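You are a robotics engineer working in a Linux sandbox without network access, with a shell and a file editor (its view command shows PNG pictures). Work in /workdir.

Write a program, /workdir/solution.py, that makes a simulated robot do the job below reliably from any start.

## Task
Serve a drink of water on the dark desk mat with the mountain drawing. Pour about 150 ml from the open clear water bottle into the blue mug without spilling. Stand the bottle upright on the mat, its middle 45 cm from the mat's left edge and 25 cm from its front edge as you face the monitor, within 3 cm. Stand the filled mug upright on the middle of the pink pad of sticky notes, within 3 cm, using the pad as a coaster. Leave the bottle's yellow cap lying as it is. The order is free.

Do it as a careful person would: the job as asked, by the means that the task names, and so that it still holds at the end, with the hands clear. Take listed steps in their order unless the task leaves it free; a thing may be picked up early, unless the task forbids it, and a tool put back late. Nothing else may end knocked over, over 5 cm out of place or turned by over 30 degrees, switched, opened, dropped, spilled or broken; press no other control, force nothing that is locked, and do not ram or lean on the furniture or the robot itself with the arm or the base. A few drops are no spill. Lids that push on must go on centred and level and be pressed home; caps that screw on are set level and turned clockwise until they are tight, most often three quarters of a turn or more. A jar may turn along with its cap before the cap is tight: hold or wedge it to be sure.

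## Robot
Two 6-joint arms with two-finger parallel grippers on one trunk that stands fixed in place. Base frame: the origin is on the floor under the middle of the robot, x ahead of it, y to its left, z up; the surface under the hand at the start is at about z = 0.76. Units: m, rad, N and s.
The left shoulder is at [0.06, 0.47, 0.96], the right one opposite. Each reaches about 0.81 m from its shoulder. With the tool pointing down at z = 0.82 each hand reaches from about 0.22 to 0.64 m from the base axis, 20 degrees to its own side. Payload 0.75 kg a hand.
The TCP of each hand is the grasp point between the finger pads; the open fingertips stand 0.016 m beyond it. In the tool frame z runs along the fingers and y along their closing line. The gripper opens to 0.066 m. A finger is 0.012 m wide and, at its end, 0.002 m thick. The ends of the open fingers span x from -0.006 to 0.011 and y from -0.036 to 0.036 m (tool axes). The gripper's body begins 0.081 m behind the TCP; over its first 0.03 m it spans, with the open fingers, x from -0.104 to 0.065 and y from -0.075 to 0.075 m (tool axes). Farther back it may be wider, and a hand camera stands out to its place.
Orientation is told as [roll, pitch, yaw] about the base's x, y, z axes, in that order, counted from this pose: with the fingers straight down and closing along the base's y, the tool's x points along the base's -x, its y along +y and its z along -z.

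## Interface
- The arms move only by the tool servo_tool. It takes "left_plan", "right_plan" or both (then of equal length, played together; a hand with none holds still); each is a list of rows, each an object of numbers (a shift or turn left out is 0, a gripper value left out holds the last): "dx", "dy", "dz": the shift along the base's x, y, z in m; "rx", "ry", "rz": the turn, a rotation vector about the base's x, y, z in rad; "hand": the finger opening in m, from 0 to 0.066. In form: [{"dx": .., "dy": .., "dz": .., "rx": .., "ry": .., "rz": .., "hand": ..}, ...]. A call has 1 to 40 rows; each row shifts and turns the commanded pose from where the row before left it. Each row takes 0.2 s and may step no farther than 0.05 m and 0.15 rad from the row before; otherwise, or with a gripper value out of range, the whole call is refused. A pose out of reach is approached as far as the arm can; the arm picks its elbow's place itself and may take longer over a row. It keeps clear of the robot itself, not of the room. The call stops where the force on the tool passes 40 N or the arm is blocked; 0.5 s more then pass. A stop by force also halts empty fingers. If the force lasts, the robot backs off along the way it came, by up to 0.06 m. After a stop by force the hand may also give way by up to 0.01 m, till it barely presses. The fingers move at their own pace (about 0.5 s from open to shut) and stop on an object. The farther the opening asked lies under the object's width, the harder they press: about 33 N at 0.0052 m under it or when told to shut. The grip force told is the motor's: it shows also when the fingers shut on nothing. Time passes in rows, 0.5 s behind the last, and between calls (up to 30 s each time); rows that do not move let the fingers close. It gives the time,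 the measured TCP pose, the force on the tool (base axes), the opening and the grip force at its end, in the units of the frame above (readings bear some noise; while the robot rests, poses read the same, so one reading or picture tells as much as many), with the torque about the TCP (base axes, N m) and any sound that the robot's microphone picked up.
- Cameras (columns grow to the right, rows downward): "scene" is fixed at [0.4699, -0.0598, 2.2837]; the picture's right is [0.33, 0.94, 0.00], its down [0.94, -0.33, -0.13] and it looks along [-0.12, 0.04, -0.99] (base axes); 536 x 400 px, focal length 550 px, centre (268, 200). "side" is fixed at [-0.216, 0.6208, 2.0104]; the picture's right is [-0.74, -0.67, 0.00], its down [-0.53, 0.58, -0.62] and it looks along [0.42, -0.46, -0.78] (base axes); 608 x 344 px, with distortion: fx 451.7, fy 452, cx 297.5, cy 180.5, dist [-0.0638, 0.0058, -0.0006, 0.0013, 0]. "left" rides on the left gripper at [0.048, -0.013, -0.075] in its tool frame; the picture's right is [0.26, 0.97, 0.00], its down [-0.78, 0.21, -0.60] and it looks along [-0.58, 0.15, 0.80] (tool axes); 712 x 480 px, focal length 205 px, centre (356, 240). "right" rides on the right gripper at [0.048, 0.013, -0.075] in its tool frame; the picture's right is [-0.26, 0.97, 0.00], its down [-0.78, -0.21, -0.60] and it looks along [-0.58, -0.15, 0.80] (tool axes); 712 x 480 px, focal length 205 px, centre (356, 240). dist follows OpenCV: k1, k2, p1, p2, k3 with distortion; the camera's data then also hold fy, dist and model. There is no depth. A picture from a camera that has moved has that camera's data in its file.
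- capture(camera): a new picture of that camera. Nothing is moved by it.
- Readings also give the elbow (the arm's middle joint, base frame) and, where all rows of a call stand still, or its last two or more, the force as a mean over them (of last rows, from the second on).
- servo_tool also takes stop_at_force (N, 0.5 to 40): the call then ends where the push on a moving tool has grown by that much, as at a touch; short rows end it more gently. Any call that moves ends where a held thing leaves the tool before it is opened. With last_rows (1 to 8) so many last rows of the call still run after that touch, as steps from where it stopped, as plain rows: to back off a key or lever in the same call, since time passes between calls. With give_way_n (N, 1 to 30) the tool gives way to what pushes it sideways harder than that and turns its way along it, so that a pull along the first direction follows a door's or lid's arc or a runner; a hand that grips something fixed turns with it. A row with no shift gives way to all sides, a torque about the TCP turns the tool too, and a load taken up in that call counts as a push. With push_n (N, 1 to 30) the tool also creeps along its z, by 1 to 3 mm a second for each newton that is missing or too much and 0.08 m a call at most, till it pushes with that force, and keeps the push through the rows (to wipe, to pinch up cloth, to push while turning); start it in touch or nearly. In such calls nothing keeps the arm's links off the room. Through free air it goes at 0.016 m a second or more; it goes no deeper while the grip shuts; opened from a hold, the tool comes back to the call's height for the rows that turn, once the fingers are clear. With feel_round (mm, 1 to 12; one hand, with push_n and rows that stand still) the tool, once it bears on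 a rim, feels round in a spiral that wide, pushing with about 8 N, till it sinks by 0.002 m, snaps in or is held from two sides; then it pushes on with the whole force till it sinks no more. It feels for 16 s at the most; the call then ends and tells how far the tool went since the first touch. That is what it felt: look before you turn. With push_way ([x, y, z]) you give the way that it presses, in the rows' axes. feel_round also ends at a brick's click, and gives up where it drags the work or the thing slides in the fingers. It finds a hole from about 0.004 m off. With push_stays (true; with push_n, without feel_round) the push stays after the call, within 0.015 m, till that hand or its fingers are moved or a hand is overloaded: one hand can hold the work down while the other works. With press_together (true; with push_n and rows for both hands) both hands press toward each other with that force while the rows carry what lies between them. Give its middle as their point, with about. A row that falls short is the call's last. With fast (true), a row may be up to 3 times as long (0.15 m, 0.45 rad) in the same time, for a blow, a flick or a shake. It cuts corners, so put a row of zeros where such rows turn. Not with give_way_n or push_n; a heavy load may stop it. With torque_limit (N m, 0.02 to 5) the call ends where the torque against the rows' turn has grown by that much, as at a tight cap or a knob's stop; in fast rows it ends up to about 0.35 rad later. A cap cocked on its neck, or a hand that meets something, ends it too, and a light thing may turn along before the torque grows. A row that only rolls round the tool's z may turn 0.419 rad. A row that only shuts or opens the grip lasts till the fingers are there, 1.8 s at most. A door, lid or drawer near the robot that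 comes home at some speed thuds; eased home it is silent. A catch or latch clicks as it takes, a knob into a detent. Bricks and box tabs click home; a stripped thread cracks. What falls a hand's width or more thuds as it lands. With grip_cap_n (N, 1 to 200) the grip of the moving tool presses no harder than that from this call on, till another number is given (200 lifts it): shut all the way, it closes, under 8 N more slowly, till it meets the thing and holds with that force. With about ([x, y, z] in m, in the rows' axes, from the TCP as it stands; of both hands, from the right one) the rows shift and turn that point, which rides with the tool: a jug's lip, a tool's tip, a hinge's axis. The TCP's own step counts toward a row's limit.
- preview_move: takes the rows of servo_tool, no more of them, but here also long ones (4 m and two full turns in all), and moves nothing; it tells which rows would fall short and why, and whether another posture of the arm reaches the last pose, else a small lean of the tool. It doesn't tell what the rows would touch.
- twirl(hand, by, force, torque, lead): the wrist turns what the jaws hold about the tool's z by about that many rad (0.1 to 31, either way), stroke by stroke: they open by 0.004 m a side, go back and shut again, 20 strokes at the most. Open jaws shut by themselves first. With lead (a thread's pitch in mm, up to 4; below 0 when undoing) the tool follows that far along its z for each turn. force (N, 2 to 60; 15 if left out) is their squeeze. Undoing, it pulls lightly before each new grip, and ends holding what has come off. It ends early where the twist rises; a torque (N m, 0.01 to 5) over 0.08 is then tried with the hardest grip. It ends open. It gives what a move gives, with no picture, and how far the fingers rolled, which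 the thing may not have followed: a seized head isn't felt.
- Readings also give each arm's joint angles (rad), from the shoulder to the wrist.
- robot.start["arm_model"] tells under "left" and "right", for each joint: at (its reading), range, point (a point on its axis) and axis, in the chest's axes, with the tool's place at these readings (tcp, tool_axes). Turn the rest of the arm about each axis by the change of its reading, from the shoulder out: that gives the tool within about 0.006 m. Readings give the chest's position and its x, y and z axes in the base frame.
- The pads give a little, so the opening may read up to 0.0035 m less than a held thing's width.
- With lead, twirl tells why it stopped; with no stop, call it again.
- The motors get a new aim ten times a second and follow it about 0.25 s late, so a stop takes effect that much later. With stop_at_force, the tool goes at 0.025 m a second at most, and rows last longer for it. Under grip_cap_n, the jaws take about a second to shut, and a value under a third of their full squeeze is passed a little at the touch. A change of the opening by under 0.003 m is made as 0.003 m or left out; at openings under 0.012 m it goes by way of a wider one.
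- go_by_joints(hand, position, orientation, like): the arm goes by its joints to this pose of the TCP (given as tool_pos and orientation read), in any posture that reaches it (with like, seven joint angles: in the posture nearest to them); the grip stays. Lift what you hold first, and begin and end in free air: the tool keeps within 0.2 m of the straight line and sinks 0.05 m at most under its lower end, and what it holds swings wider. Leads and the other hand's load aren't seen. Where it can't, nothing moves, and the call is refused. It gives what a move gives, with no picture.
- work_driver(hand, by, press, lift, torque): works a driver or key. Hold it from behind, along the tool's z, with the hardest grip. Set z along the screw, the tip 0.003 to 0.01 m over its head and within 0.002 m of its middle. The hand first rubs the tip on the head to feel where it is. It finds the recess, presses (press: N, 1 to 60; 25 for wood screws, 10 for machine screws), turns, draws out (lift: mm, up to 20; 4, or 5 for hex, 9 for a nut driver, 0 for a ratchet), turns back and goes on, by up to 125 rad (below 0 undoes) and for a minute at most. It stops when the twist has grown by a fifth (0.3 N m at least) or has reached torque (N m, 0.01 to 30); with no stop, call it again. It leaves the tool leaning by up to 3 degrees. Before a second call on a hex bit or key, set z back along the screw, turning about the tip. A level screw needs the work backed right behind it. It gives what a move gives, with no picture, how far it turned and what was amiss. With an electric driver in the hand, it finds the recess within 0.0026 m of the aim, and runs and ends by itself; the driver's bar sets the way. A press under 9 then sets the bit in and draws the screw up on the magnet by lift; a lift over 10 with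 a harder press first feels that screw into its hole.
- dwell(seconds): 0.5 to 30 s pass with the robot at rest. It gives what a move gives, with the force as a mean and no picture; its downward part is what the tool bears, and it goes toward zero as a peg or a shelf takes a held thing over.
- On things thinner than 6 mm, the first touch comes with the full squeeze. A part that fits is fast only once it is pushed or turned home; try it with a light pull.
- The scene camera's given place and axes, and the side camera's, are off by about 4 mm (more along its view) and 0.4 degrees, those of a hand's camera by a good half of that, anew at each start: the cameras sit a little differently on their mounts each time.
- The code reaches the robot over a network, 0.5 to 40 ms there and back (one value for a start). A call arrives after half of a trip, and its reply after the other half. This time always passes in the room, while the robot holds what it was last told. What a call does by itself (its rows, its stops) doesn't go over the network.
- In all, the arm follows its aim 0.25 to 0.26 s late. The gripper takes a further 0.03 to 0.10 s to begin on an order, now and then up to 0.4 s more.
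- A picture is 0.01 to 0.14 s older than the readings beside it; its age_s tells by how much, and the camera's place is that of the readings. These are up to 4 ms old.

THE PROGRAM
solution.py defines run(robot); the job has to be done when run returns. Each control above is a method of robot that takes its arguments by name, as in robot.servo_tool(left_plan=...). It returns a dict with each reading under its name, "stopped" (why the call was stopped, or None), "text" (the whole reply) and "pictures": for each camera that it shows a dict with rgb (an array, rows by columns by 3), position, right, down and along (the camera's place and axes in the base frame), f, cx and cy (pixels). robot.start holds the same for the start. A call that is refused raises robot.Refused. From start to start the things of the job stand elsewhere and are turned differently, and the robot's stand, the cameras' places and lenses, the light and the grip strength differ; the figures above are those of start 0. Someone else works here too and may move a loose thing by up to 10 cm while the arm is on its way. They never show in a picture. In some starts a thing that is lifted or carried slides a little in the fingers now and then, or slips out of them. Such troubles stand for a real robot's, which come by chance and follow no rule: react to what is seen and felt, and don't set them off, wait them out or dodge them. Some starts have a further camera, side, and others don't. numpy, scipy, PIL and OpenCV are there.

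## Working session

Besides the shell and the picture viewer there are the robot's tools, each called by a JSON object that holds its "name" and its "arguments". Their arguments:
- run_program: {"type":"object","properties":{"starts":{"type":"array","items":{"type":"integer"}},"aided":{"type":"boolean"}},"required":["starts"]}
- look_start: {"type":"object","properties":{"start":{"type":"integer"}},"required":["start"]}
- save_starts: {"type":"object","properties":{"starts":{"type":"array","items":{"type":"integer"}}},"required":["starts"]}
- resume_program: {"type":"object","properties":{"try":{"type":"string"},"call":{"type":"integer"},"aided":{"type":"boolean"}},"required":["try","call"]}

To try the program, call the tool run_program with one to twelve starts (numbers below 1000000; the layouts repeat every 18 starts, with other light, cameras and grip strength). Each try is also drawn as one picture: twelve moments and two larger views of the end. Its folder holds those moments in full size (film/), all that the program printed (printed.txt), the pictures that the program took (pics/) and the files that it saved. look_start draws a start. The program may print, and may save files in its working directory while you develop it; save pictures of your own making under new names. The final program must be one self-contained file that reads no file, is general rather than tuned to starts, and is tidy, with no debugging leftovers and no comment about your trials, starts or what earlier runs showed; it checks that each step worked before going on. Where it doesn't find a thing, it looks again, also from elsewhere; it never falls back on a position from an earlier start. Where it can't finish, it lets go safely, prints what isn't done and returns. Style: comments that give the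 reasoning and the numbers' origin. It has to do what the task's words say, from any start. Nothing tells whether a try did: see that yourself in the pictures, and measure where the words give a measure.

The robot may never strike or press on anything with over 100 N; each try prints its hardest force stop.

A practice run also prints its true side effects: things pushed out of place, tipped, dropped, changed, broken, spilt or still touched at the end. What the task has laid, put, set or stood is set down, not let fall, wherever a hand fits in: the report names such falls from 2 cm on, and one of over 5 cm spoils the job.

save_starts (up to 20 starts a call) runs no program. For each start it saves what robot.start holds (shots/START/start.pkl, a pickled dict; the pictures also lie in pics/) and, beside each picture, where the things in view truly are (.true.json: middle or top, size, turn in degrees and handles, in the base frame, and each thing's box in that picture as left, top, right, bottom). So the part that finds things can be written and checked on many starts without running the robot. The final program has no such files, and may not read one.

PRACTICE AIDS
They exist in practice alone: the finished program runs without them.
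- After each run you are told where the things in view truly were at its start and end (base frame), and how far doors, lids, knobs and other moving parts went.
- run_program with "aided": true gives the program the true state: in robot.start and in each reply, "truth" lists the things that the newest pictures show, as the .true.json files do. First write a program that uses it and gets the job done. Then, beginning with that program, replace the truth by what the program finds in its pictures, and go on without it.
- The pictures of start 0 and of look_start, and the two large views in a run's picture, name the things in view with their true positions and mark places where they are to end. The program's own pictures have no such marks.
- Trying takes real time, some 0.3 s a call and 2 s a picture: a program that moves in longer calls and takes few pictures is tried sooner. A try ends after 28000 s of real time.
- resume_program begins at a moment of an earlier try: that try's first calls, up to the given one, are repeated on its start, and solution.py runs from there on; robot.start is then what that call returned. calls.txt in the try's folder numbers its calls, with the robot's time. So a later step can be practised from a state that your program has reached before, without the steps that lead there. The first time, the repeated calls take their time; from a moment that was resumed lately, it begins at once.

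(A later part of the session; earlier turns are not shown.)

```bash
cd /workdir; ls; ls src dev runs; wc -l src/*; cat build.sh; cat src/p1_vision.py
```

```text
build.sh
dev
pics
runs
shots
solution.py
src
start0
summ.py
v
dev:
arm.py
b1.py
b2.py
b3.py
c1.py
common.py
e2.py
e3.py
f1.py
f2.py
j1.py
kin.py
lib.py
m1.py
mock.py
p1.py
p2.py
reg.py
s1.py
show.py
show.sh
t1.py
t10.py
t2.py
t3.py
t4.py
t5.py
t6.py
t7.py
t8.py
t9.py
trace.py
v1.py
w1.py

runs:
002_start0
003_start5
004_start5
005_start0
006_start3
006_start8

src:
p1_vision.py
p2_plan.py
p3_job.py
  500 src/p1_vision.py
  416 src/p2_plan.py
  574 src/p3_job.py
 1490 total
#!/bin/sh
# build.sh [clean]
cd /workdir
cat src/p1_vision.py src/p2_plan.py src/p3_job.py > dev/lib.py
if [ "$1" = clean ]; then cp dev/lib.py solution.py; else cat dev/lib.py dev/trace.py > solution.py; fi
python -c "import ast,sys; ast.parse(open('solution.py').read())" && wc -l solution.py
"""Serve a drink of water on the desk mat.

The right hand takes the bottle from the side and pours by rolling its wrist, while the left
hand's camera watches the bottle's mouth and the water level. The mug is too wide for the
jaws, so it is carried by its wall, one finger inside.

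The arms' readings are degrees and millimetres off. All places are therefore reckoned in a
map, the overhead picture of the mat, and a hand finds its true pose by matching its own
picture of the mat's drawing against that map.

Units are m and rad. A pose is a pair (TCP position, matrix whose columns are the tool axes).
"""
import copy
from dataclasses import dataclass, replace

import cv2
import numpy as np
from scipy.optimize import least_squares
from scipy.spatial.transform import Rotation, Slerp

# ---------------------------------------------------------------------------------------------
# The things. Sizes were measured in calibrated pictures; heights count from a thing's foot.
# ---------------------------------------------------------------------------------------------
MAT_Z = 0.763                        # the desk at 0.76, plus 3 mm of mat
MAT_HALF = np.array([0.199, 0.449])  # half depth, half width
PAD_HALF, PAD_H = 0.038, 0.010
CAP_R, CAP_H = 0.016, 0.013
MUG_R, MUG_H = 0.039, 0.095
MUG_BORE, MUG_FLOOR = 0.0345, 0.007  # inner radius, height of the inner floor
HANDLE_OUT = 0.077                   # from the mug's axis to the outside of its handle
BOTTLE_R, BOTTLE_H = 0.032, 0.213
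LABEL_LOW, LABEL_TOP = 0.0625, 0.112  # the label has a green stripe along both edges:
WHITE_LOW, WHITE_TOP = 0.0662, 0.1105  # it is white between these heights
RING_R, RING_Z = 0.0148, 0.2005      # the yellow ring that the cap left on the neck
MOUTH_R = 0.012

# What the task asks for.
DRINK_ML = 150.0
BOTTLE_FROM_LEFT, BOTTLE_FROM_FRONT = 0.45, 0.25

UP = np.array([0.0, 0.0, 1.0])
deg = np.radians


def heading(angle):
    """Level unit vector(s) at this angle from the base's x."""
    angle = np.asarray(angle, float)
    return np.stack([np.cos(angle), np.sin(angle), np.zeros_like(angle)], -1)


def bearing(vector):
    return np.arctan2(vector[..., 1], vector[..., 0])


def wrap(angle):
    return (angle + np.pi) % (2 * np.pi) - np.pi


def level_distance(a, b):
    return np.linalg.norm((np.asarray(a) - b)[..., :2], axis=-1)


def unit(vector):
    return vector / np.linalg.norm(vector, axis=-1, keepdims=True)


def turn(rotvec):
    return Rotation.from_rotvec(rotvec).as_matrix()


def turn_between(old, new):
    return Rotation.from_matrix(new @ old.T).as_rotvec()


def grid(centre, half, z, cell):
    """Points on a level rectangle; the first index runs along x, the second along y."""
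    half = np.broadcast_to(half, 2)
    x, y = (c + np.arange(-h, h + cell / 2, cell) for c, h in zip(centre[:2], half))
    return np.stack(np.broadcast_arrays(x[:, None], y[None, :], z), -1)


def climb(score, start, spread, rounds=14, count=240):
    """Maximise score(rows of parameters) by the cross-entropy method, which needs no smooth
    slope and so suits scores read off pictures. Returns the best parameters and their score."""
    rng = np.random.default_rng(0)
    best = mean = np.asarray(start, float)
    cov = np.diag(np.square(spread))
    for _ in range(rounds):
        tries = np.vstack([best, rng.multivariate_normal(mean, cov, count, method="cholesky")])
        scores = score(tries)
        top = tries[np.argsort(-scores)[:count // 10]]
        best, mean, cov = top[0], top.mean(0), 0.3 * cov + 0.7 * np.cov(top.T)
    return best, float(scores.max())


# ---------------------------------------------------------------------------------------------
# Pictures
# ---------------------------------------------------------------------------------------------
class View:
    """A picture with its camera's pose, and the colour cues drawn from it."""

    def __init__(self, picture):
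        self.pos = np.array(picture["position"], float)
        axes = np.array([picture["right"], picture["down"], picture["along"]], float).T
        self.axes = Rotation.from_matrix(axes).as_matrix()
        self.f = float(picture["f"])
        self.centre = np.array([picture["cx"], picture["cy"]]) - 0.5  # in pixel indices
        self.rgb = np.asarray(picture["rgb"], np.float32)
        r, g, b = cv2.split(cv2.GaussianBlur(self.rgb, (0, 0), 0.6))
        # Cues are ratios, so that brightness drops out; the added 20 tames the grain in dark
        # parts. Each ramp runs from what the mat or the wood may show under a colour cast
        # up to what the thing itself shows.
        ramp = lambda value, low, high: np.clip((value - low) / (high - low), 0, 1)
        self.blue = ramp((b - (r + g) / 2) / (b + 20), 0.30, 0.42)
        self.pink = ramp((np.minimum(r, b) - g) / (g + 20), 0.04, 0.12)
        self.green = ramp((g - np.maximum(r, b)) / (g + 20), 0.0, 0.20)
        self.yellow = ramp((np.minimum(r, g) - b) / (r + 20), -0.05, 0.50)
        self.warm = np.clip((r - b) / (r + b + 20) / 0.25, -1, 1)  # wood +, mat -
        self.red = np.log(r + 20)  # in red, white stands out against both the mat and the mug
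        self.tones = np.log(cv2.merge([r, g, b]) + 10)

    def placed(self, pos, axes):
        other = copy.copy(self)
        other.pos, other.axes = pos, axes
        return other

    def moved(self, shift, rotation):
        return self.placed(self.pos + shift, rotation @ self.axes)

    def project(self, points):
        local = (points - self.pos) @ self.axes
        return local[..., :2] / np.maximum(local[..., 2:], 1e-4) * self.f + self.centre

    def on_level(self, pixels, z):
        """Where the rays through these pixels come down to height z."""
        flat = (pixels - self.centre) / self.f
        rays = np.concatenate([flat, np.ones_like(flat[..., :1])], -1) @ self.axes.T
        return self.pos + rays * (z - self.pos[2]) / np.minimum(rays[..., 2:], -1e-3)

    def sees(self, points, border=2):
        pixels = self.project(points)
        size = np.array(self.rgb.shape[1::-1]) - 1
        return np.all((pixels > border) & (pixels < size - border), -1)

    def read(self, image, points):
        """The image's values where these points show; the border's value beyond it."""
        pixels = np.clip(self.project(points), -10, 5000).astype(np.float32)
        values = cv2.remap(image, pixels.reshape(len(points), -1, 2), None, cv2.INTER_LINEAR,
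                           borderMode=cv2.BORDER_REPLICATE)
        return values.reshape(points.shape[:-1] + image.shape[2:])

    def excess(self, cue):
        """A measure for rows of points: how much more of the cue shows at on than at off."""
        return lambda on, off: self.read(cue, on).mean(1) - self.read(cue, off).mean(1)

    def contrast(self, on, off):
        """A measure for edges against any background: how unlike in colour the pairs of points
        are. The root makes many weak steps count for more than a few strong ones."""
        steps = self.read(self.tones, on) - self.read(self.tones, off)
        return np.sqrt(np.linalg.norm(steps, axis=-1)).mean(1)


def outline(half, inset, count):
    """Points along a rectangle's four sides, this far inside, short of the corners."""
    hx, hy = np.broadcast_to(half, 2)
    run, zero = np.linspace(-0.9, 0.9, count), np.zeros(count)
    sides = [(run * hx, zero + s * (hy - inset)) for s in (1, -1)]
    sides += [(zero + s * (hx - inset), run * hy) for s in (1, -1)]
    return np.vstack([np.stack([x, y, zero], -1) for x, y in sides])


def laid_out(points, tries, z):
    """Flat points shifted and turned by each row (x, y, yaw) of tries."""
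    x, y, yaw = tries.T[:, :, None]
    return np.stack(np.broadcast_arrays(x + points[:, 0] * np.cos(yaw) - points[:, 1] * np.sin(yaw),
                                        y + points[:, 0] * np.sin(yaw) + points[:, 1] * np.cos(yaw),
                                        z), -1)


def find_mat(view):
    """Find the rectangle of the mat's size that is dark blue inside and has wood along its
    edges; edges that are hidden just do not count. The mat's known size also tells the camera's
    true height. Returns the mat's middle and yaw and the error of that height, or None."""
    cell = 0.004
    points = grid((0.4, 0.0), (0.5, 1.0), MAT_Z, cell)
    warm = view.read(view.warm, points) * view.sees(points)
    size = lambda grow: tuple(int(n) | 1 for n in (2 * (MAT_HALF + grow) / cell)[::-1])
    total = lambda grow: cv2.boxFilter(warm, -1, size(grow), normalize=False,
                                       borderType=cv2.BORDER_CONSTANT)
    rough = total(0.012) - 2 * total(0.0) + 0.9 * total(-0.012)
    start = points[np.unravel_index(rough.argmax(), rough.shape)]

    def score(tries):
        z = MAT_Z - tries[:, 3:]  # a higher camera sees what a lower mat would show
        inner, outer = (laid_out(outline(MAT_HALF, s, 60), tries[:, :3], z) for s in (0.002, -0.002))
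        step = view.read(view.red, outer) - view.read(view.red, inner)
        woody = view.read(view.warm, outer) > view.read(view.warm, inner) + 0.3
        return np.mean(step * woody * view.sees(outer), 1) - 0.005 * (tries[:, 3] / 0.02) ** 2

    best, quality = climb(score, (*start[:2], 0, 0), (0.008, 0.008, 0.015, 0.015), 20, 400)
    return (np.array([best[0], best[1], MAT_Z]), best[2], best[3]) if quality > 0.15 else None


class MatMap:
    """The overhead picture of the mat, laid flat, against which hand pictures are matched."""
    CELL = 0.002  # about one overhead pixel
    HALF = 12     # patches are 5 cm wide, which takes in a tree or two waves

    def __init__(self, view, middle):
        self.points = grid(middle, MAT_HALF, MAT_Z, self.CELL)
        self.image = self.flatten(view)
        seen, n = view.sees(self.points), self.HALF
        rows, columns = (range(n, size - n, 10) for size in self.image.shape)
        self.patches = [(i, j) for i in rows for j in columns
                        if seen[i - n:i + n + 1, j - n:j + n + 1].all()
                        and self.image[i - n:i + n + 1, j - n:j + n + 1].std() > 10]

    def flatten(self, view):
        return cv2.GaussianBlur(view.read(view.rgb, self.points)[..., 1], (0, 0), 0.8)

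    def correlate(self, view, reach):
        """Middles of the patches in view, and how well each fits when slid up to reach cells."""
        flat = np.pad(self.flatten(view), reach, mode="edge")
        n, middles, fits = self.HALF, [], []
        for i, j in self.patches:
            ray = self.points[i, j] - view.pos
            smear = ray @ ray / abs(ray[2]) / view.f  # a pixel's length on the mat
            if smear < 0.012 and view.sees(self.points[i, j], 6):
                middles.append(self.points[i, j])
                fits.append(cv2.matchTemplate(
                    flat[i - n:i + n + 1 + 2 * reach, j - n:j + n + 1 + 2 * reach],
                    self.image[i - n:i + n + 1, j - n:j + n + 1], cv2.TM_CCOEFF_NORMED))
        return np.array(middles), np.nan_to_num(np.array(fits))

    def rough_turn(self, view, span):
        """The turn of the camera, within span degrees, that makes the most patches fit. All
        patches vote together because the waves and trees look alike one by one."""
        reach = 36
        middles, fits = self.correlate(view, reach)
        if len(middles) == 0:
            return np.zeros(3)
        fits = np.array([cv2.dilate(np.clip(fit, 0, 1) ** 3, np.ones((5, 5))) for fit in fits])
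        steps = deg(np.arange(-span, span + 1.0))
        turns = np.stack(np.meshgrid(steps, steps, steps), -1).reshape(-1, 3)
        rays = (middles - view.pos) @ turn(turns)
        landed = view.pos + rays * (MAT_Z - view.pos[2]) / np.minimum(rays[..., 2:], -1e-3)
        slid = np.clip(np.round((landed - middles)[..., :2] / self.CELL) + reach, 0, 2 * reach)
        slid = slid.astype(int)
        return turns[fits[np.arange(len(middles)), slid[..., 0], slid[..., 1]].sum(1).argmax()]

    def matches(self, view, reach):
        """Map points, the pixels where they show, and 2 x 2 weights from the sharpness of each
        match: a patch with one straight line says nothing about sliding along it."""
        points, found, weights = [], [], []
        for middle, fit in zip(*self.correlate(view, reach)):
            i, j = np.unravel_index(fit.argmax(), fit.shape)
            if fit[i, j] < 0.75 or not (0 < i < 2 * reach and 0 < j < 2 * reach):
                continue
            n = fit[i - 1:i + 2, j - 1:j + 2].astype(float)
            slope = np.array([n[2, 1] - n[0, 1], n[1, 2] - n[1, 0]]) / 2
            mixed = (n[2, 2] + n[0, 0] - n[0, 2] - n[2, 0]) / 4
            bend = -np.array([[n[2, 1] + n[0, 1] - 2 * n[1, 1], mixed],
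                              [mixed, n[1, 2] + n[1, 0] - 2 * n[1, 1]]])
            sharp, ways = np.linalg.eigh(bend)
            sharp = np.maximum(sharp, 1e-3)
            slide = np.array([i, j]) - reach + np.clip(ways @ (ways.T @ slope / sharp), -1, 1)
            points.append(middle)
            found.append(middle + np.r_[slide * self.CELL, 0])
            weights.append((ways * np.sqrt(sharp / 0.1)).T)
        return np.array(points), view.project(np.reshape(found, (-1, 3))), np.array(weights)

    def locate(self, view, span):
        """The view with its camera's true pose, or None if too little of the drawing shows."""
        change = np.r_[0, 0, 0, self.rough_turn(view, span)]
        for reach in (8, 5, 3, 3):
            points, pixels, weights = self.matches(view.moved(change[:3], turn(change[3:])), reach)
            if len(points) < 20:
                return None

            def misfit(x):
                # Matches are good to 0.7 mm; the last terms keep a poor view from running off.
                off = (view.moved(x[:3], turn(x[3:])).on_level(pixels, MAT_Z) - points)[:, :2]
                return np.r_[np.einsum("nij,nj->ni", weights, off).ravel() / 0.0007,
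                             x[:3] / 0.02, x[3:] / 0.1]

            result = least_squares(misfit, change, loss="cauchy", x_scale=0.01)
            change = result.x
        agreeing = np.sum(np.linalg.norm(result.fun[:-6].reshape(-1, 2), axis=1) < 2)
        return view.moved(change[:3], turn(change[3:])) if agreeing >= 20 else None


# ---------------------------------------------------------------------------------------------
# Finding the things. Each finder searches a rectangle (centre, half sizes) in any view and
# returns a foot point with a quality, for the caller to judge.
# ---------------------------------------------------------------------------------------------
CELL = 0.002


def ring_mean(image, inner, outer):
    """At each cell of a flat image, its mean between these radii around that cell."""
    n = int(outer / CELL) + 1
    radius = np.hypot(*np.mgrid[-n:n + 1, -n:n + 1]) * CELL
    kernel = np.clip(np.minimum(radius - inner, outer - radius) / CELL + 0.5, 0, 1)
    return cv2.filter2D(image, -1, (kernel / kernel.sum()).astype(np.float32),
                        borderType=cv2.BORDER_REPLICATE)


def flat_cue(view, cue, centre, half, height):
    """A cue laid flat at this height over the mat, 6 cm beyond the rectangle all round."""
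    points = grid(centre, np.asarray(half) + 0.06, MAT_Z + height, CELL)
    return view.read(cue, points) * view.sees(points).astype(np.float32)


def peak(score, centre, half):
    """The best place within the rectangle of a score made from flat cues."""
    points = grid(centre, np.asarray(half) + 0.06, MAT_Z, CELL)
    score = np.where(np.all(np.abs(points - centre)[..., :2] <= half, -1), score, -np.inf)
    return points[np.unravel_index(score.argmax(), score.shape)], float(score.max())


def find_pad(view, centre, half):
    """The quality is the share of the pad's border that shows; with the mug on it, corners do."""
    pink = flat_cue(view, view.pink, centre, half, PAD_H)
    start, _ = peak(ring_mean(pink, -1, PAD_HALF * 1.3), centre, half)
    inside = grid((0, 0), PAD_HALF - 0.004, 0, 0.0068).reshape(-1, 3)

    def score(tries):
        share = lambda points: view.read(view.pink, laid_out(points, tries, MAT_Z + PAD_H)).mean(1)
        border = share(outline(PAD_HALF, 0.002, 14)) - share(outline(PAD_HALF, -0.003, 14))
        return (border + share(inside)) / 2

    best, quality = max((climb(score, (start[0], start[1], yaw), (0.01, 0.01, 0.3))
                         for yaw in deg([0, 30, 60])), key=lambda fit: fit[1])
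    return np.array([best[0], best[1], MAT_Z]), quality


def find_cap(view, centre, half):
    """A full yellow disc, unlike the ring on the bottle's neck."""
    yellow = flat_cue(view, view.yellow, centre, half, CAP_H)
    return peak(ring_mean(yellow, -1, CAP_R * 0.75) - ring_mean(yellow, 0.022, 0.028), centre, half)


def find_bottle(view, centre, half):
    """The bottle is clear, so look for its yellow ring, at the height that it has when upright."""
    yellow = flat_cue(view, view.yellow, centre, half, RING_Z)
    inside = ring_mean(yellow, -1, 0.008)
    outside = ring_mean(yellow, RING_R + 0.005, RING_R + 0.009)
    ring = ring_mean(yellow, RING_R - 0.002, RING_R + 0.002)
    return peak(ring - (np.maximum(inside, outside) + outside) / 2, centre, half)


def find_mug(view, centre, half, base):
    """A white rim of the right size, with blue nearby; base is the height that it stands on."""
    red = flat_cue(view, view.red, centre, half, base + MUG_H)
    blue = flat_cue(view, view.blue, centre, half, base + MUG_H)
    rim = ring_mean(red, MUG_R - 0.004, MUG_R - 0.001) - ring_mean(red, MUG_R + 0.002, MUG_R + 0.005)
    # Seen from straight above, the handle's 3 % of the surround is all the blue there is.
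    near_blue = np.clip(ring_mean(blue, MUG_R, MUG_R + 0.025) / 0.03, 0, 1)
    foot, quality = peak(rim * near_blue - ring_mean(blue, -1, MUG_R - 0.01), centre, half)
    return foot + base * UP, quality


def fit_rim(view, foot, free_height=False):
    """Refine the mug's foot from the outer edge of its white rim. With free_height the rim's
    size gives the distance too. The quality is the share of the rim that fits to 0.8 mm."""
    top = foot + MUG_H * UP
    ways = heading(np.linspace(0, 2 * np.pi, 120, endpoint=False))
    for span in (0.006, 0.003, 0.002):
        radii = MUG_R + np.linspace(-span, span, 41)
        points = top + ways[:, None] * radii[:, None]
        drop = -np.gradient(cv2.blur(np.exp(view.read(view.red, points)), (5, 1)), axis=1)
        pixels = view.project(points[np.arange(len(ways)), drop.argmax(1)])

        def misfit(x, z=top[2]):
            radius = level_distance(view.on_level(pixels, x[2]), x)
            return np.r_[(radius - MUG_R) / 0.0003, (x[2] - z) / (0.01 if free_height else 1e-5)]

        result = least_squares(misfit, top, loss="cauchy", x_scale=0.001)
        top = result.x
    return top - MUG_H * UP, float(np.mean(np.abs(result.fun[:-1]) * 0.0003 < 0.0008))


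def find_handle(view, foot):
    """The bearing of the mug's handle. Parts that would show against the mug's own body say
    nothing, so a handle hidden behind it wins by all other bearings showing no blue."""
    angles = deg(np.arange(0, 360, 3))
    arc = deg(np.linspace(-65, 65, 15))  # the handle is a half loop, from 25 to 85 mm high
    out, height = MUG_R + 0.032 * np.cos(arc), 0.055 + 0.027 * np.sin(arc)
    points = foot + heading(angles)[:, None] * out[:, None] + height[:, None] * UP
    pixels = view.project(points)
    off_axis = np.min([level_distance(view.on_level(pixels, foot[2] + z), foot)
                       for z in np.linspace(0, MUG_H, 20)], 0)
    telling = (off_axis > MUG_R + 0.003) & view.sees(points)
    votes = np.sum((view.read(view.blue, points) - 0.3) * telling, 1)
    return angles[np.argmax(sum(np.roll(votes, k) for k in range(-2, 3)))]


# ---------------------------------------------------------------------------------------------
# Close looks with the hands' cameras. A thing's pose is here a pair (foot, axis).
# ---------------------------------------------------------------------------------------------
def mount_error(views):
    """How far a hand's camera sits from its told place. The views, placed in the tool frame,
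    show the open fingers, whose outline is known; 2 mm matter when the bottle has 1.5 to spare."""
    edges = np.array([[(-0.0027, 0.0331, 0.0075), (-0.0200, 0.0378, -0.0395)],   # along the pad
                      [(0.0105, 0.0377, 0.0085), (0.0161, 0.0520, -0.0215)]])    # along the back
    points = np.vstack([np.linspace(*edge, 30) for edge in edges])
    across = np.repeat([(0, -0.0005, 0), (0.0004, 0.0003, 0)], 30, axis=0)
    points, across = (np.vstack([part, part * [1, -1, 1]]) for part in (points, across))

    def score(shifts):
        at = points - shifts[:, None]
        contrast = np.mean([view.contrast(at + across, at - across) for view in views], 0)
        return contrast - 0.004 * np.sum((shifts / 0.002) ** 2, 1)

    return climb(score, np.zeros(3), np.full(3, 0.002))[0]


def on_thing(view, thing, angle, radius, height):
    """Points in cylinder coordinates about a thing's axis; angle 0 faces the camera."""
    foot, axis = thing
    side = unit(np.cross(axis, view.pos - foot))
    angle, radius, height = (v.reshape(-1, 1) for v in np.broadcast_arrays(angle, radius, height))
    return foot + radius * (np.cos(angle) * np.cross(side, axis) + np.sin(angle) * side) + height * axis


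def fit_marks(measure, thing, on, off, shift, tilt):
    """Shift and tilt a thing, by about the given amounts, until its points on and off give the
    highest measure. Returns its pose and that measure."""
    foot, axis = thing
    pivot = foot + axis * (np.mean(on - foot, 0) @ axis)
    hinges = np.linalg.svd(axis[None])[2][1:]
    spread = np.r_[np.broadcast_to(shift, 3), tilt, tilt] + 1e-6

    def score(tries):
        turned = turn(tries[:, 3:] @ hinges).transpose(0, 2, 1)
        placed = (pivot + tries[:, None, :3] + (points - pivot) @ turned for points in (on, off))
        return measure(*placed) - 0.002 * np.sum((tries / spread) ** 2, 1)

    best, quality = climb(score, np.zeros(5), spread, 16, 400)
    rotation = turn(best[3:] @ hinges)
    return (pivot + best[:3] + rotation @ (foot - pivot), rotation @ axis), quality


def fit_label(view, bottle, shift, tilt):
    """The bottle's pose from its label. The green stripes catch it and give the quality; the
    stripes' edges and the label's flanks then settle it."""
    def marks(step):
        distance = np.linalg.norm(np.cross(view.pos - bottle[0], bottle[1]))
        flank = np.arccos(min(BOTTLE_R / distance, 0.9))  # where the wall turns out of sight
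        arc = np.linspace(-0.85, 0.85, 24) * flank
        edges = np.array([[LABEL_LOW + step], [WHITE_LOW - step], [WHITE_TOP + step / 2]])
        upward = np.linspace(LABEL_LOW + 0.001, 0.076, 16)  # the fingers cover the flanks above
        return np.vstack([on_thing(view, bottle, arc, BOTTLE_R, edges),
                          on_thing(view, bottle, [[-flank], [flank]], BOTTLE_R - step, upward)])

    def measure(on, off):
        stripes = slice(0, 72)
        return view.excess(view.green)(on[:, stripes], off[:, stripes]) + view.contrast(on, off)

    for step, share in ((0.0017, 1.0), (0.0012, 0.5), (0.0006, 0.2)):
        bottle, _ = fit_marks(measure, bottle, marks(step), marks(-step), np.multiply(shift, share), tilt * share)
    return bottle, view.excess(view.green)(marks(0.0017)[None, :72], marks(-0.0017)[None, :72])[0]


def fit_ring(view, bottle):
    """Shift the tilted bottle to where its yellow ring shows."""
    around = np.linspace(0, 2 * np.pi, 40, endpoint=False)
    on = on_thing(view, bottle, around, RING_R, RING_Z)
    off = on_thing(view, bottle, around, RING_R + np.array([[-0.005], [0.004]]), RING_Z)
    return fit_marks(view.excess(view.yellow), bottle, on, off, 0.006, 0.0)


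def fit_held_mug(view, mug):
    """The pose of the mug in the fingers, from the outer edge of its rim."""
    around = np.linspace(0, 2 * np.pi, 90, endpoint=False)
    for inset, shift, tilt in ((0.002, 0.004, 0.1), (0.0007, 0.0015, 0.03)):
        on, off = (on_thing(view, mug, around, MUG_R - step, MUG_H) for step in (inset, -inset))
        mug, quality = fit_marks(view.excess(view.red), mug, on, off, shift, tilt)
    return mug, quality


def water_in_mug(view, foot):
    """Millilitres in the mug, or None while no water line shows. Water tints the white wall
    behind it blue-green by about 7 %, so the far wall is unrolled and searched for a level
    step in tint. The median around the wall ignores the stream and the bottle's mouth."""
    cell, band = 0.0005, 10
    heights = np.arange(MUG_FLOOR - 0.004, MUG_H, cell)
    ways = heading(bearing(foot - view.pos) + deg(np.arange(-70, 71, 2)))
    wall = foot + ways * MUG_BORE + heights[:, None, None] * UP
    in_sight = level_distance(view.on_level(view.project(wall), foot[2] + MUG_H), foot) < MUG_BORE - 0.001
    in_sight |= heights[:, None] > MUG_H - 0.01
    r, g, b = cv2.split(cv2.blur(view.read(view.rgb, wall), (3, 1)) + 5)
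    total = np.cumsum(np.log((g + b) / 2 / r), 0)
    steps = (2 * total[band:-band] - total[:-2 * band] - total[2 * band:]) / band
    steps = np.array([np.median(row[seen]) if seen.sum() > 15 else 0.0
                      for row, seen in zip(steps, in_sight[:-2 * band])])
    best = steps.argmax()
    depth = heights[best + band] + cell / 2 - MUG_FLOOR
    # Grain and shading make steps of up to 1.4 %; the line makes 2.8 % or more.
    return np.pi * MUG_BORE ** 2 * depth * 1e6 if steps[best] > 0.021 else None
```

```bash
cd /workdir; cat src/p2_plan.py
```

```text
# ---------------------------------------------------------------------------------------------
# The arms' geometry, as robot.start["arm_model"] tells it. A stance is a pose written as
# (x, y, z, azimuth, pitch, roll): the fingers point along the azimuth, down by the pitch, and
# the hand is rolled to the left about that level line. All functions take stacks of them.
# ---------------------------------------------------------------------------------------------
SHOULDER = {"left": np.array([0.06, 0.47, 0.96]), "right": np.array([0.06, -0.47, 0.96])}
UPPER_ARM, FOREARM, WRIST_TO_TCP = np.hypot(0.3, 0.06), 0.3, 0.1997
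TOOL_DOWN = np.diag([-1.0, 1.0, -1.0])                       # tool axes at orientation zero
TOOL_AHEAD = np.array([[0, 0, 1.0], [0, 1, 0], [-1, 0, 0]])  # and with the fingers along x
WIDE_OPEN = 0.066

# The wrist bends down for grips from above and up for grips from the side. Straight, it would
# have to spin round, so the two postures are changed between only at the resting place.
BENT_DOWN, BENT_UP = 1, -1


def about(axis, angle):
    """Rotation matrices about the base's x (0), y (1) or z (2)."""
    angle = np.asarray(angle, float)
    matrix, i, j = np.zeros(angle.shape + (3, 3)), (axis + 1) % 3, (axis + 2) % 3
    matrix[..., axis, axis] = 1
    matrix[..., i, i] = matrix[..., j, j] = np.cos(angle)
    matrix[..., j, i], matrix[..., i, j] = np.sin(angle), -np.sin(angle)
    return matrix


def stance_of(pos, azimuth, pitch, roll=0.0):
    return np.stack(np.broadcast_arrays(*np.moveaxis(np.asarray(pos), -1, 0), azimuth, pitch, roll), -1)


def pose_of(stance):
    azimuth, pitch, roll = np.moveaxis(stance[..., 3:], -1, 0)
    return stance[..., :3], about(2, azimuth) @ about(0, -roll) @ about(1, pitch) @ TOOL_AHEAD


def shifted(stance, shift):
    shift = np.asarray(shift)
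    return stance + np.concatenate([shift, np.zeros_like(shift)], -1)


def joints_of(hand, wrist, pos, axes):
    """Waist, rise of the upper arm, bend of the elbow, and the wrist's roll, bend and roll."""
    reach = pos - WRIST_TO_TCP * axes[..., 2] - SHOULDER[hand]
    length = np.linalg.norm(reach, axis=-1)
    corner = lambda near, far: np.arccos(np.clip(
        (near ** 2 + length ** 2 - far ** 2) / (2 * near * length), -1, 1))
    rise = np.arcsin(reach[..., 2] / length) + corner(UPPER_ARM, FOREARM)
    bend = corner(UPPER_ARM, FOREARM) + corner(FOREARM, UPPER_ARM)
    rest = about(1, rise - bend) @ about(2, -bearing(reach)) @ axes @ TOOL_AHEAD.T
    return np.stack([bearing(reach), rise, bend,
                     np.arctan2(wrist * rest[..., 1, 0], -wrist * rest[..., 2, 0]),
                     wrist * np.arccos(np.clip(rest[..., 0, 0], -1, 1)),
                     np.arctan2(wrist * rest[..., 0, 1], wrist * rest[..., 0, 2])], -1)


def elbow_of(hand, joints):
    return SHOULDER[hand] + UPPER_ARM * (about(2, joints[..., 0]) @ about(1, -joints[..., 1]))[..., 0]


def pose_from_joints(hand, joints):
    waist, rise, bend, first_roll, wrist_bend, last_roll = np.moveaxis(joints, -1, 0)
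    forearm = about(2, waist) @ about(1, bend - rise)
    axes = forearm @ about(0, first_roll) @ about(1, wrist_bend) @ about(0, last_roll) @ TOOL_AHEAD
    return elbow_of(hand, joints) + FOREARM * forearm[..., 0] + WRIST_TO_TCP * axes[..., 2], axes


def joint_margin(joints):
    """Radians left to the nearest end of a joint's range. A nearly straight elbow or wrist
    counts as an end, since small moves of the tool swing these joints widely there."""
    low = np.array([-3.05, 0.16, 0.45, -3.05, -1.83, -3.05])
    high = np.array([3.05, 3.18, 2.90, 3.05, 2.20, 3.05])
    return np.minimum(np.minimum(joints - low, high - joints).min(-1), np.abs(joints[..., 4]) - 0.15)


def hand_balls(opening):
    """Balls (x, y, z, radius) in the tool frame that cover the fingers, the rail they run on,
    the cameras on both sides and the wrist."""
    finger = np.array([(0.003, 0.002, 0.010, 0.008), (0.002, 0.008, -0.010, 0.014),
                       (0.0, 0.013, -0.035, 0.021), (0.0, 0.008, -0.058, 0.027)])
    rail = [(x, y, -0.083, 0.017) for x in (-0.025, 0.025) for y in (0.02, 0.06)]
    half = np.vstack([finger + [0, opening / 2, 0, 0], rail, (-0.085, 0.007, -0.106, 0.023)])
    middle = [(0.046, 0, -0.085, 0.022), (-0.08, 0, -0.12, 0.028), (0, 0, -0.125, 0.045),
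              (0, 0, -0.165, 0.038), (0, 0, -WRIST_TO_TCP, 0.038)]
    return np.vstack([half, half * [1, -1, 1, 1], middle])


def placed_balls(balls, pos, axes):
    centres = pos[..., None, :] + balls[:, :3] @ np.swapaxes(axes, -1, -2)
    return np.concatenate([centres, np.broadcast_to(balls[:, 3:], centres.shape[:-1] + (1,))], -1)


def arm_balls(hand, joints, opening):
    """The hand's balls and the forearm's, in the base frame."""
    balls = placed_balls(hand_balls(opening), *pose_from_joints(hand, joints))
    elbow = np.concatenate([elbow_of(hand, joints), np.full(joints.shape[:-1] + (1,), 0.045)], -1)
    share = np.array([0.15, 0.3, 0.5, 0.75])[:, None]
    return np.concatenate([balls, balls[..., -1:, :] * (1 - share) + elbow[..., None, :] * share], -2)


def gap_between(balls, others):
    """The least gap between each stack of balls and one list of others."""
    a, b = balls[..., :3], others[:, :3]
    squares = np.sum(a * a, -1)[..., None] + np.sum(b * b, -1) - 2 * a @ b.T
    return (np.sqrt(np.abs(squares)) - balls[..., 3:] - others[:, 3]).min((-1, -2))


# ---------------------------------------------------------------------------------------------
# Grips, and the room that the desk leaves for them
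# ---------------------------------------------------------------------------------------------
MUG_OPENING = 0.030  # leaves 13 mm on both sides of the mug's wall
CARRY_HEIGHT = 0.025  # clears the cap and the pad, and a thing that slips has not far to fall
PLACED = 0.02  # of the task's 3 cm; the rest is for the error of measuring it
NEEDED, AMPLE = 0.012, 0.035  # least room for a move that the camera has checked; plenty of room


@dataclass
class Grip:
    """How a thing sits in a hand: its foot, its axis and its balls, in the tool frame."""
    name: str
    foot: np.ndarray
    axis: np.ndarray
    balls: np.ndarray

    @classmethod
    def seen(cls, name, thing, pose):
        foot, axis = pose[1].T @ (thing[0] - pose[0]), pose[1].T @ thing[1]
        profile = {"bottle": [(0.02, 0.033), (0.055, 0.033), (0.09, 0.033), (0.125, 0.033),
                              (0.15, 0.030), (0.175, 0.021), (0.2, 0.016)],
                   "mug": [(0.025, 0.043), (0.07, 0.043)]}[name]
        return cls(name, foot, axis, np.array([(*(foot + h * axis), r) for h, r in profile]))

    @classmethod
    def planned(cls, name, foot, pitch):
        """For a hand at the origin and azimuth zero, with the thing upright on this foot."""
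        return cls.seen(name, (np.array(foot), UP), pose_of(stance_of(np.zeros(3), 0.0, pitch)))

    def thing(self, pose):
        return pose[0] + pose[1] @ self.foot, pose[1] @ self.axis

    def stance(self, foot, azimuth, tilt=0.0):
        """The stance that has the thing's foot here, upright or tilted to the left."""
        x, y, z = TOOL_AHEAD @ self.axis
        angles = stance_of(np.zeros(3), azimuth, np.arctan2(-x, z), tilt - np.arcsin(y))
        return shifted(angles, foot - pose_of(angles)[1] @ self.foot)


# The bottle is held at its label, above its weight, with its axis just inside the pads; the
# 15 degrees keep the wrist off the robot's platform. The mug's wall is pinched 17 mm under the
# rim, with the mug to either side; leaning the hand gives more reach where that is needed.
BOTTLE_GRIP = Grip.planned("bottle", (-0.001, 0, -0.09), deg(15))
MUG_GRIPS = [Grip.planned("mug", (0, side * (MUG_R + MUG_BORE) / 2, -0.078), deg(pitch))
             for pitch in (90, 76, 62) for side in (1, -1)]


@dataclass
class Desk:
    """Where everything stands: foot points in the map, and the bearing of the mug's handle."""
    middle: np.ndarray
    goal: np.ndarray
    pad: np.ndarray = None
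    cap: np.ndarray = None
    bottle: np.ndarray = None
    mug: np.ndarray = None
    handle: float = 0.0

    def footing(self, place):
        """The point on the mat or on the pad where a mug at this place stands."""
        on_pad = self.pad is not None and level_distance(place, self.pad) < PAD_HALF
        return np.r_[place[:2], MAT_Z + PAD_H * on_pad]

    def handle_post(self, mug, handle):
        return mug + (HANDLE_OUT - 0.018) * heading(handle)

    def gap(self, balls, skip=()):
        """The least gap between each stack of balls and the things not named in skip."""
        posts = [("mug", self.mug, MUG_R, MUG_H), ("pad", self.pad, 1.3 * PAD_HALF, PAD_H),
                 ("handle", self.handle_post(self.mug, self.handle), 0.018, 0.088),
                 ("bottle", self.bottle, BOTTLE_R, 0.165), ("bottle", self.bottle, 0.018, BOTTLE_H),
                 ("cap", self.cap, CAP_R, CAP_H), ("mat", self.middle, 9.0, 0.0)]
        # The furniture is fixed to the mat's place: the shelf with all that is on it, the
        # monitor, and the charger on the mat's far right. Last comes the robot's own platform.
        x, y, _ = self.middle
        boxes = [((x + 0.165, -9, 0), (9, 9, 1.01)), ((x + 0.25, -9, 0), (9, 9, 9)),
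                 ((x + 0.105, y - 0.415, 0), (9, y - 0.205, 0.815)), ((-9, -0.62, 0), (0.18, 0.62, 0.833))]
        centres = balls[..., :3]
        beyond = [np.stack([level_distance(centres, foot) - radius, centres[..., 2] - foot[2] - height], -1)
                  for name, foot, radius, height in posts if name not in skip and foot is not None]
        beyond += [np.maximum(np.array(low) - centres, centres - high) for low, high in boxes]
        distances = [np.linalg.norm(np.maximum(part, 0), axis=-1) + np.minimum(part.max(-1), 0)
                     for part in beyond]
        return (np.min(distances, 0) - balls[..., 3]).min(-1)

    def room(self, hand, wrist, stances, opening, grip=None, skip=(), others=None):
        """The least gap of the arm and what it holds at each stance. A tenth of the joints'
        margin counts as a gap too, so that NEEDED also covers the readings' error of 6 degrees."""
        pos, axes = pose_of(stances)
        joints = joints_of(hand, wrist, pos, axes)
        balls = arm_balls(hand, joints, opening)
        if grip is not None:
            skip += ("mug", "handle") if grip.name == "mug" else ("bottle",)
        gaps = [joint_margin(joints) / 10, self.gap(balls, skip)]
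        if grip is not None:
            load = placed_balls(grip.balls, pos, axes)
            gaps.append(self.gap(load, skip + ("mat", "pad")))
            balls = np.concatenate([balls, load], -2)
        if others is not None:
            gaps.append(gap_between(balls, others))
        return np.min(gaps, 0)

    def free_spots(self, skip):
        """Places on the bare mat with 3 cm to spare around a mug, clear of the bottle's goal."""
        spots = grid(self.middle - [0.02, 0, 0], (0.12, 0.36), MAT_Z, 0.04).reshape(-1, 3)
        balls = np.c_[spots, np.full(len(spots), MUG_R)][:, None]
        return spots[(self.gap(balls, skip + ("mat",)) > 0.03) & (level_distance(spots, self.goal) > 0.11)]


# ---------------------------------------------------------------------------------------------
# Plans. Each tries a fan of azimuths and takes the one with the most room, up to AMPLE; small
# costs, counted in m of room, then decide among equals. None means that there is no way.
# ---------------------------------------------------------------------------------------------
def best_of(room, cost):
    """The index and merit of the best choice, or None if none has the room that is needed."""
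    merit = np.where(room >= NEEDED, np.minimum(room, AMPLE) - cost, -np.inf)
    index = np.unravel_index(merit.argmax(), merit.shape)
    return (index, merit[index]) if np.isfinite(merit[index]) else None


def fan(hand, place, widest, step):
    """Azimuths around the line from the shoulder to this place, and how far off it they are."""
    off = deg(np.arange(-widest, widest + 1, step))
    return bearing(place - SHOULDER[hand]) + off, np.abs(off)


def bottle_approach(grip, foot, azimuth, back):
    """The stance this far short of the grip. Beyond 7 cm it rises, for a better view of the mat."""
    back = np.asarray(back)[..., None]
    return shifted(grip.stance(foot, azimuth), np.maximum(back - 0.07, 0) * 0.7 * UP - back * heading(azimuth))


def plan_bottle_azimuth(desk, foot, grip=BOTTLE_GRIP):
    """From where the right hand can reach in to, and back out from, the bottle standing here."""
    azimuths, off = fan("right", foot, 70, 5)
    stances = bottle_approach(grip, foot, azimuths[:, None], [0, 0.035, 0.07, 0.105, 0.14])
    room = desk.room("right", BENT_UP, stances, WIDE_OPEN, skip=("bottle",)).min(1)
    body = placed_balls(grip.balls, *pose_of(grip.stance(foot + CARRY_HEIGHT * UP, 0.0)))
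    best = best_of(np.minimum(room, desk.gap(body, ("bottle", "mat", "pad", "cap"))), 0.005 * off)
    return best and azimuths[best[0]]


# The way of the bottle's lip as it tilts: degrees, distance short of the mug's axis, height over
# the mug's foot. It is the lowest way that keeps the hand and the bottle 15 mm off the mug and
# 25 mm off the mat, and from 55 degrees on, before a full bottle runs, it is over the opening.
LIP_WAY = np.array([(0, 0.135, 0.240), (20, 0.095, 0.235), (40, 0.048, 0.205), (55, 0.018, 0.170),
                    (62, 0.013, 0.150), (68, 0.012, 0.135), (76, 0.012, 0.126), (84, 0.012, 0.121),
                    (92, 0.011, 0.117), (110, 0.010, 0.117)])
FIRST_TILT, LAST_TILT = deg(58), deg(102)


def pouring_stance(grip, mug, azimuth, tilt):
    short, height = (np.interp(tilt, deg(LIP_WAY[:, 0]), LIP_WAY[:, k])[..., None] for k in (1, 2))
    left, sin, cos = heading(azimuth + np.pi / 2), np.sin(tilt)[..., None], np.cos(tilt)[..., None]
    lip = mug + height * UP - short * left
    foot = lip - BOTTLE_H * (cos * UP + sin * left) - MOUTH_R * (cos * left - sin * UP)
    return grip.stance(foot, azimuth, tilt)


def watching_stance(mug, side, distance):
    """The left hand with its camera on this side of the mug, 50 degrees above the rim: it sees
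    the far wall down to the floor, and the bottle's mouth between the fingers."""
    camera = mug + MUG_H * UP + distance * (np.cos(deg(50)) * heading(side) + np.sin(deg(50)) * UP)
    angles = stance_of(np.zeros(3), side - np.pi, deg(60))
    return shifted(angles, camera - pose_of(angles)[1] @ [0.048, -0.013, -0.075])


def plan_pour(desk):
    """The right hand's azimuth, the left hand's stance, and their merit."""
    if plan_bottle_azimuth(desk, desk.bottle) is None or plan_bottle_azimuth(desk, desk.goal) is None:
        return None
    azimuths, off = fan("right", desk.mug, 70, 5)
    stances = pouring_stance(BOTTLE_GRIP, desk.mug, azimuths[:, None], np.linspace(0, LAST_TILT, 12))
    room = desk.room("right", BENT_UP, stances, 0.06, BOTTLE_GRIP, skip=("mug", "cap")).min(1)
    while (pour := best_of(room, 0.005 * off)) is not None:
        way = pose_of(stances[pour[0]])
        swept = np.concatenate([arm_balls("right", joints_of("right", BENT_UP, *way), 0.06),
                                placed_balls(BOTTLE_GRIP.balls, *way)], 1).reshape(-1, 4)
        aside, distance = deg(np.arange(-60, 26, 5)), np.array([0.18, 0.20, 0.22])[:, None]
        watches = watching_stance(desk.mug, azimuths[pour[0]] + np.pi / 2 + aside, distance[..., None])
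        watch = best_of(desk.room("left", BENT_DOWN, watches, WIDE_OPEN, others=swept),
                        0.004 * np.abs(aside + deg(25)) + 0.3 * (distance - 0.18))
        if watch is not None:
            return azimuths[pour[0]], watches[watch[0]], min(pour[1], watch[1])
        room[pour[0]] = 0
    return None


def mug_room(desk, hand, grip, foot):
    """Azimuths at which this hand could hold the mug standing here, and the room at each."""
    azimuths, off = fan(hand, foot, 150, 15)
    stances = grip.stance(foot + np.array([0, 0.09])[:, None] * UP, azimuths[:, None])
    room = desk.room(hand, BENT_DOWN, stances, MUG_OPENING, skip=("mug", "handle")).min(1)
    body = placed_balls(grip.balls, *pose_of(grip.stance(foot + CARRY_HEIGHT * UP, 0.0)))
    return azimuths, off, np.minimum(room, desk.gap(body, ("mug", "handle", "mat", "pad", "cap")))


def handle_room(desk, foot, handles):
    balls = np.concatenate([desk.handle_post(foot + 0.055 * UP, handles),
                            np.full(handles.shape + (1,), 0.02)], -1)
    return desk.gap(balls[..., None, :], ("mug", "handle"))


@dataclass
class Carry:
    hand: str
    grip: Grip
    taking: float   # the azimuths at which the mug is taken
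    setting: float  # and set down
    target: np.ndarray
    handle: float   # as it will point at the target
    merit: float


def plan_carry(desk, target):
    """The best hand, grip and azimuth for taking the mug to the target."""
    plans = []
    for hand in SHOULDER:
        for grip in MUG_GRIPS:
            taking, taking_off, taking_room = mug_room(desk, hand, grip, desk.mug)
            setting, setting_off, setting_room = mug_room(desk, hand, grip, target)
            # The outer finger must pass the handle by.
            stances = grip.stance(desk.mug, taking)
            taking_room[np.abs(wrap(bearing(stances[:, :3] - desk.mug) - desk.handle)) < deg(55)] = 0
            twist = setting - taking[:, None]
            room = np.minimum(np.minimum(taking_room[:, None], setting_room),
                              handle_room(desk, target, desk.handle + twist))
            lean = np.pi / 2 - stances[0, 4]
            best = best_of(room, 0.004 * np.abs(twist) + 0.002 * (taking_off[:, None] + setting_off) + 0.03 * lean)
            if best is not None:
                (i, j), merit = best
                plans.append(Carry(hand, grip, taking[i], setting[j], target, desk.handle + twist[i, j], merit))
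    return max(plans, key=lambda plan: plan.merit, default=None)


def pad_target(desk, handle):
    """On the pad, 5 mm to the side away from the handle, so that the mug as a whole is centred."""
    return desk.pad + PAD_H * UP - 0.005 * heading(handle)


def plan_mug_to_pad(desk):
    """The carry to the pad or, where neither hand reaches both places, to a spot between."""
    direct = plan_carry(desk, desk.footing(desk.pad))
    if direct is not None:
        return direct
    best, best_merit = None, -np.inf
    for spot in relay_spots(desk):
        first = plan_carry(desk, spot)
        second = first and plan_carry(replace(desk, mug=spot, handle=first.handle), desk.footing(desk.pad))
        if second and min(first.merit, second.merit) > best_merit:
            best, best_merit = first, min(first.merit, second.merit)
    return best


def relay_spots(desk):
    """Free spots, from the one nearest to where both hands work well outward."""
    spots = desk.free_spots(("mug", "handle"))
    return spots[np.argsort(level_distance(spots, (0.33, 0.03, 0)))][:16]


def plan_before_pour(desk):
    """The carry that should come before the pour, or None to pour where the mug stands. Filling
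    it on the pad is best, as no water is carried then. Next comes filling it where it is, and
    last at a spot between, which takes two carries."""
    def merit_at(mug, handle):
        then = replace(desk, mug=mug, handle=handle)
        pour = plan_pour(then)
        if pour is None:
            return -np.inf
        if level_distance(mug, desk.pad) < PLACED:
            return pour[2]
        onward = plan_carry(replace(then, bottle=desk.goal), desk.footing(desk.pad))
        return min(pour[2], onward.merit if onward else -0.05) - 0.006

    best, best_merit = None, merit_at(desk.mug, desk.handle)
    for target, cost in [(desk.footing(desk.pad), 0.0)] + [(spot, 0.008) for spot in relay_spots(desk)]:
        if cost and best_merit > 0.008:
            break
        carry = plan_carry(desk, target) if level_distance(target, desk.mug) > PLACED else None
        merit = min(carry.merit, merit_at(target, carry.handle)) - cost if carry else -np.inf
        if merit > best_merit:
            best, best_merit = carry, merit
    return best


def plan_route(room_at, start, end, spread):
    """Stances along a short way from start to end that keeps AMPLE room where it can, bent at
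    two places by about spread; None if it is tighter than NEEDED and than its own ends."""
    share = np.linspace(0, 3, 31)
    blend = np.maximum(1 - np.abs(share[:, None] - np.arange(4)), 0)
    straight = start + (end - start) * np.linspace(0, 1, 4)[:, None]
    ways = lambda bends: blend @ (straight + np.pad(bends.reshape(-1, 2, 6), ((0, 0), (1, 1), (0, 0))))

    def score(bends):
        stances = ways(bends)
        steps = np.linalg.norm(np.diff(stances, axis=1) * [1, 1, 1, 0.1, 0.1, 0.1], axis=-1)
        lack = np.maximum(AMPLE - room_at(stances), 0) / AMPLE
        return -steps.sum(1) - np.sum(steps * (lack[:, 1:] ** 2 + lack[:, :-1] ** 2), 1) * 5 - 2 * lack.max(1) ** 2

    way = ways(np.zeros(12))[0]
    for scale in (1, 2):
        room = room_at(way)
        if room.min() >= min(AMPLE if scale == 1 else NEEDED, room[0], room[-1]) - 0.002:
            return way
        way = ways(climb(score, np.zeros(12), np.tile(spread, 2) * scale + 1e-6, 7, 100)[0])[0]
    room = room_at(way)
    return way if room.min() >= min(NEEDED, room[0], room[-1]) - 0.002 else None
```

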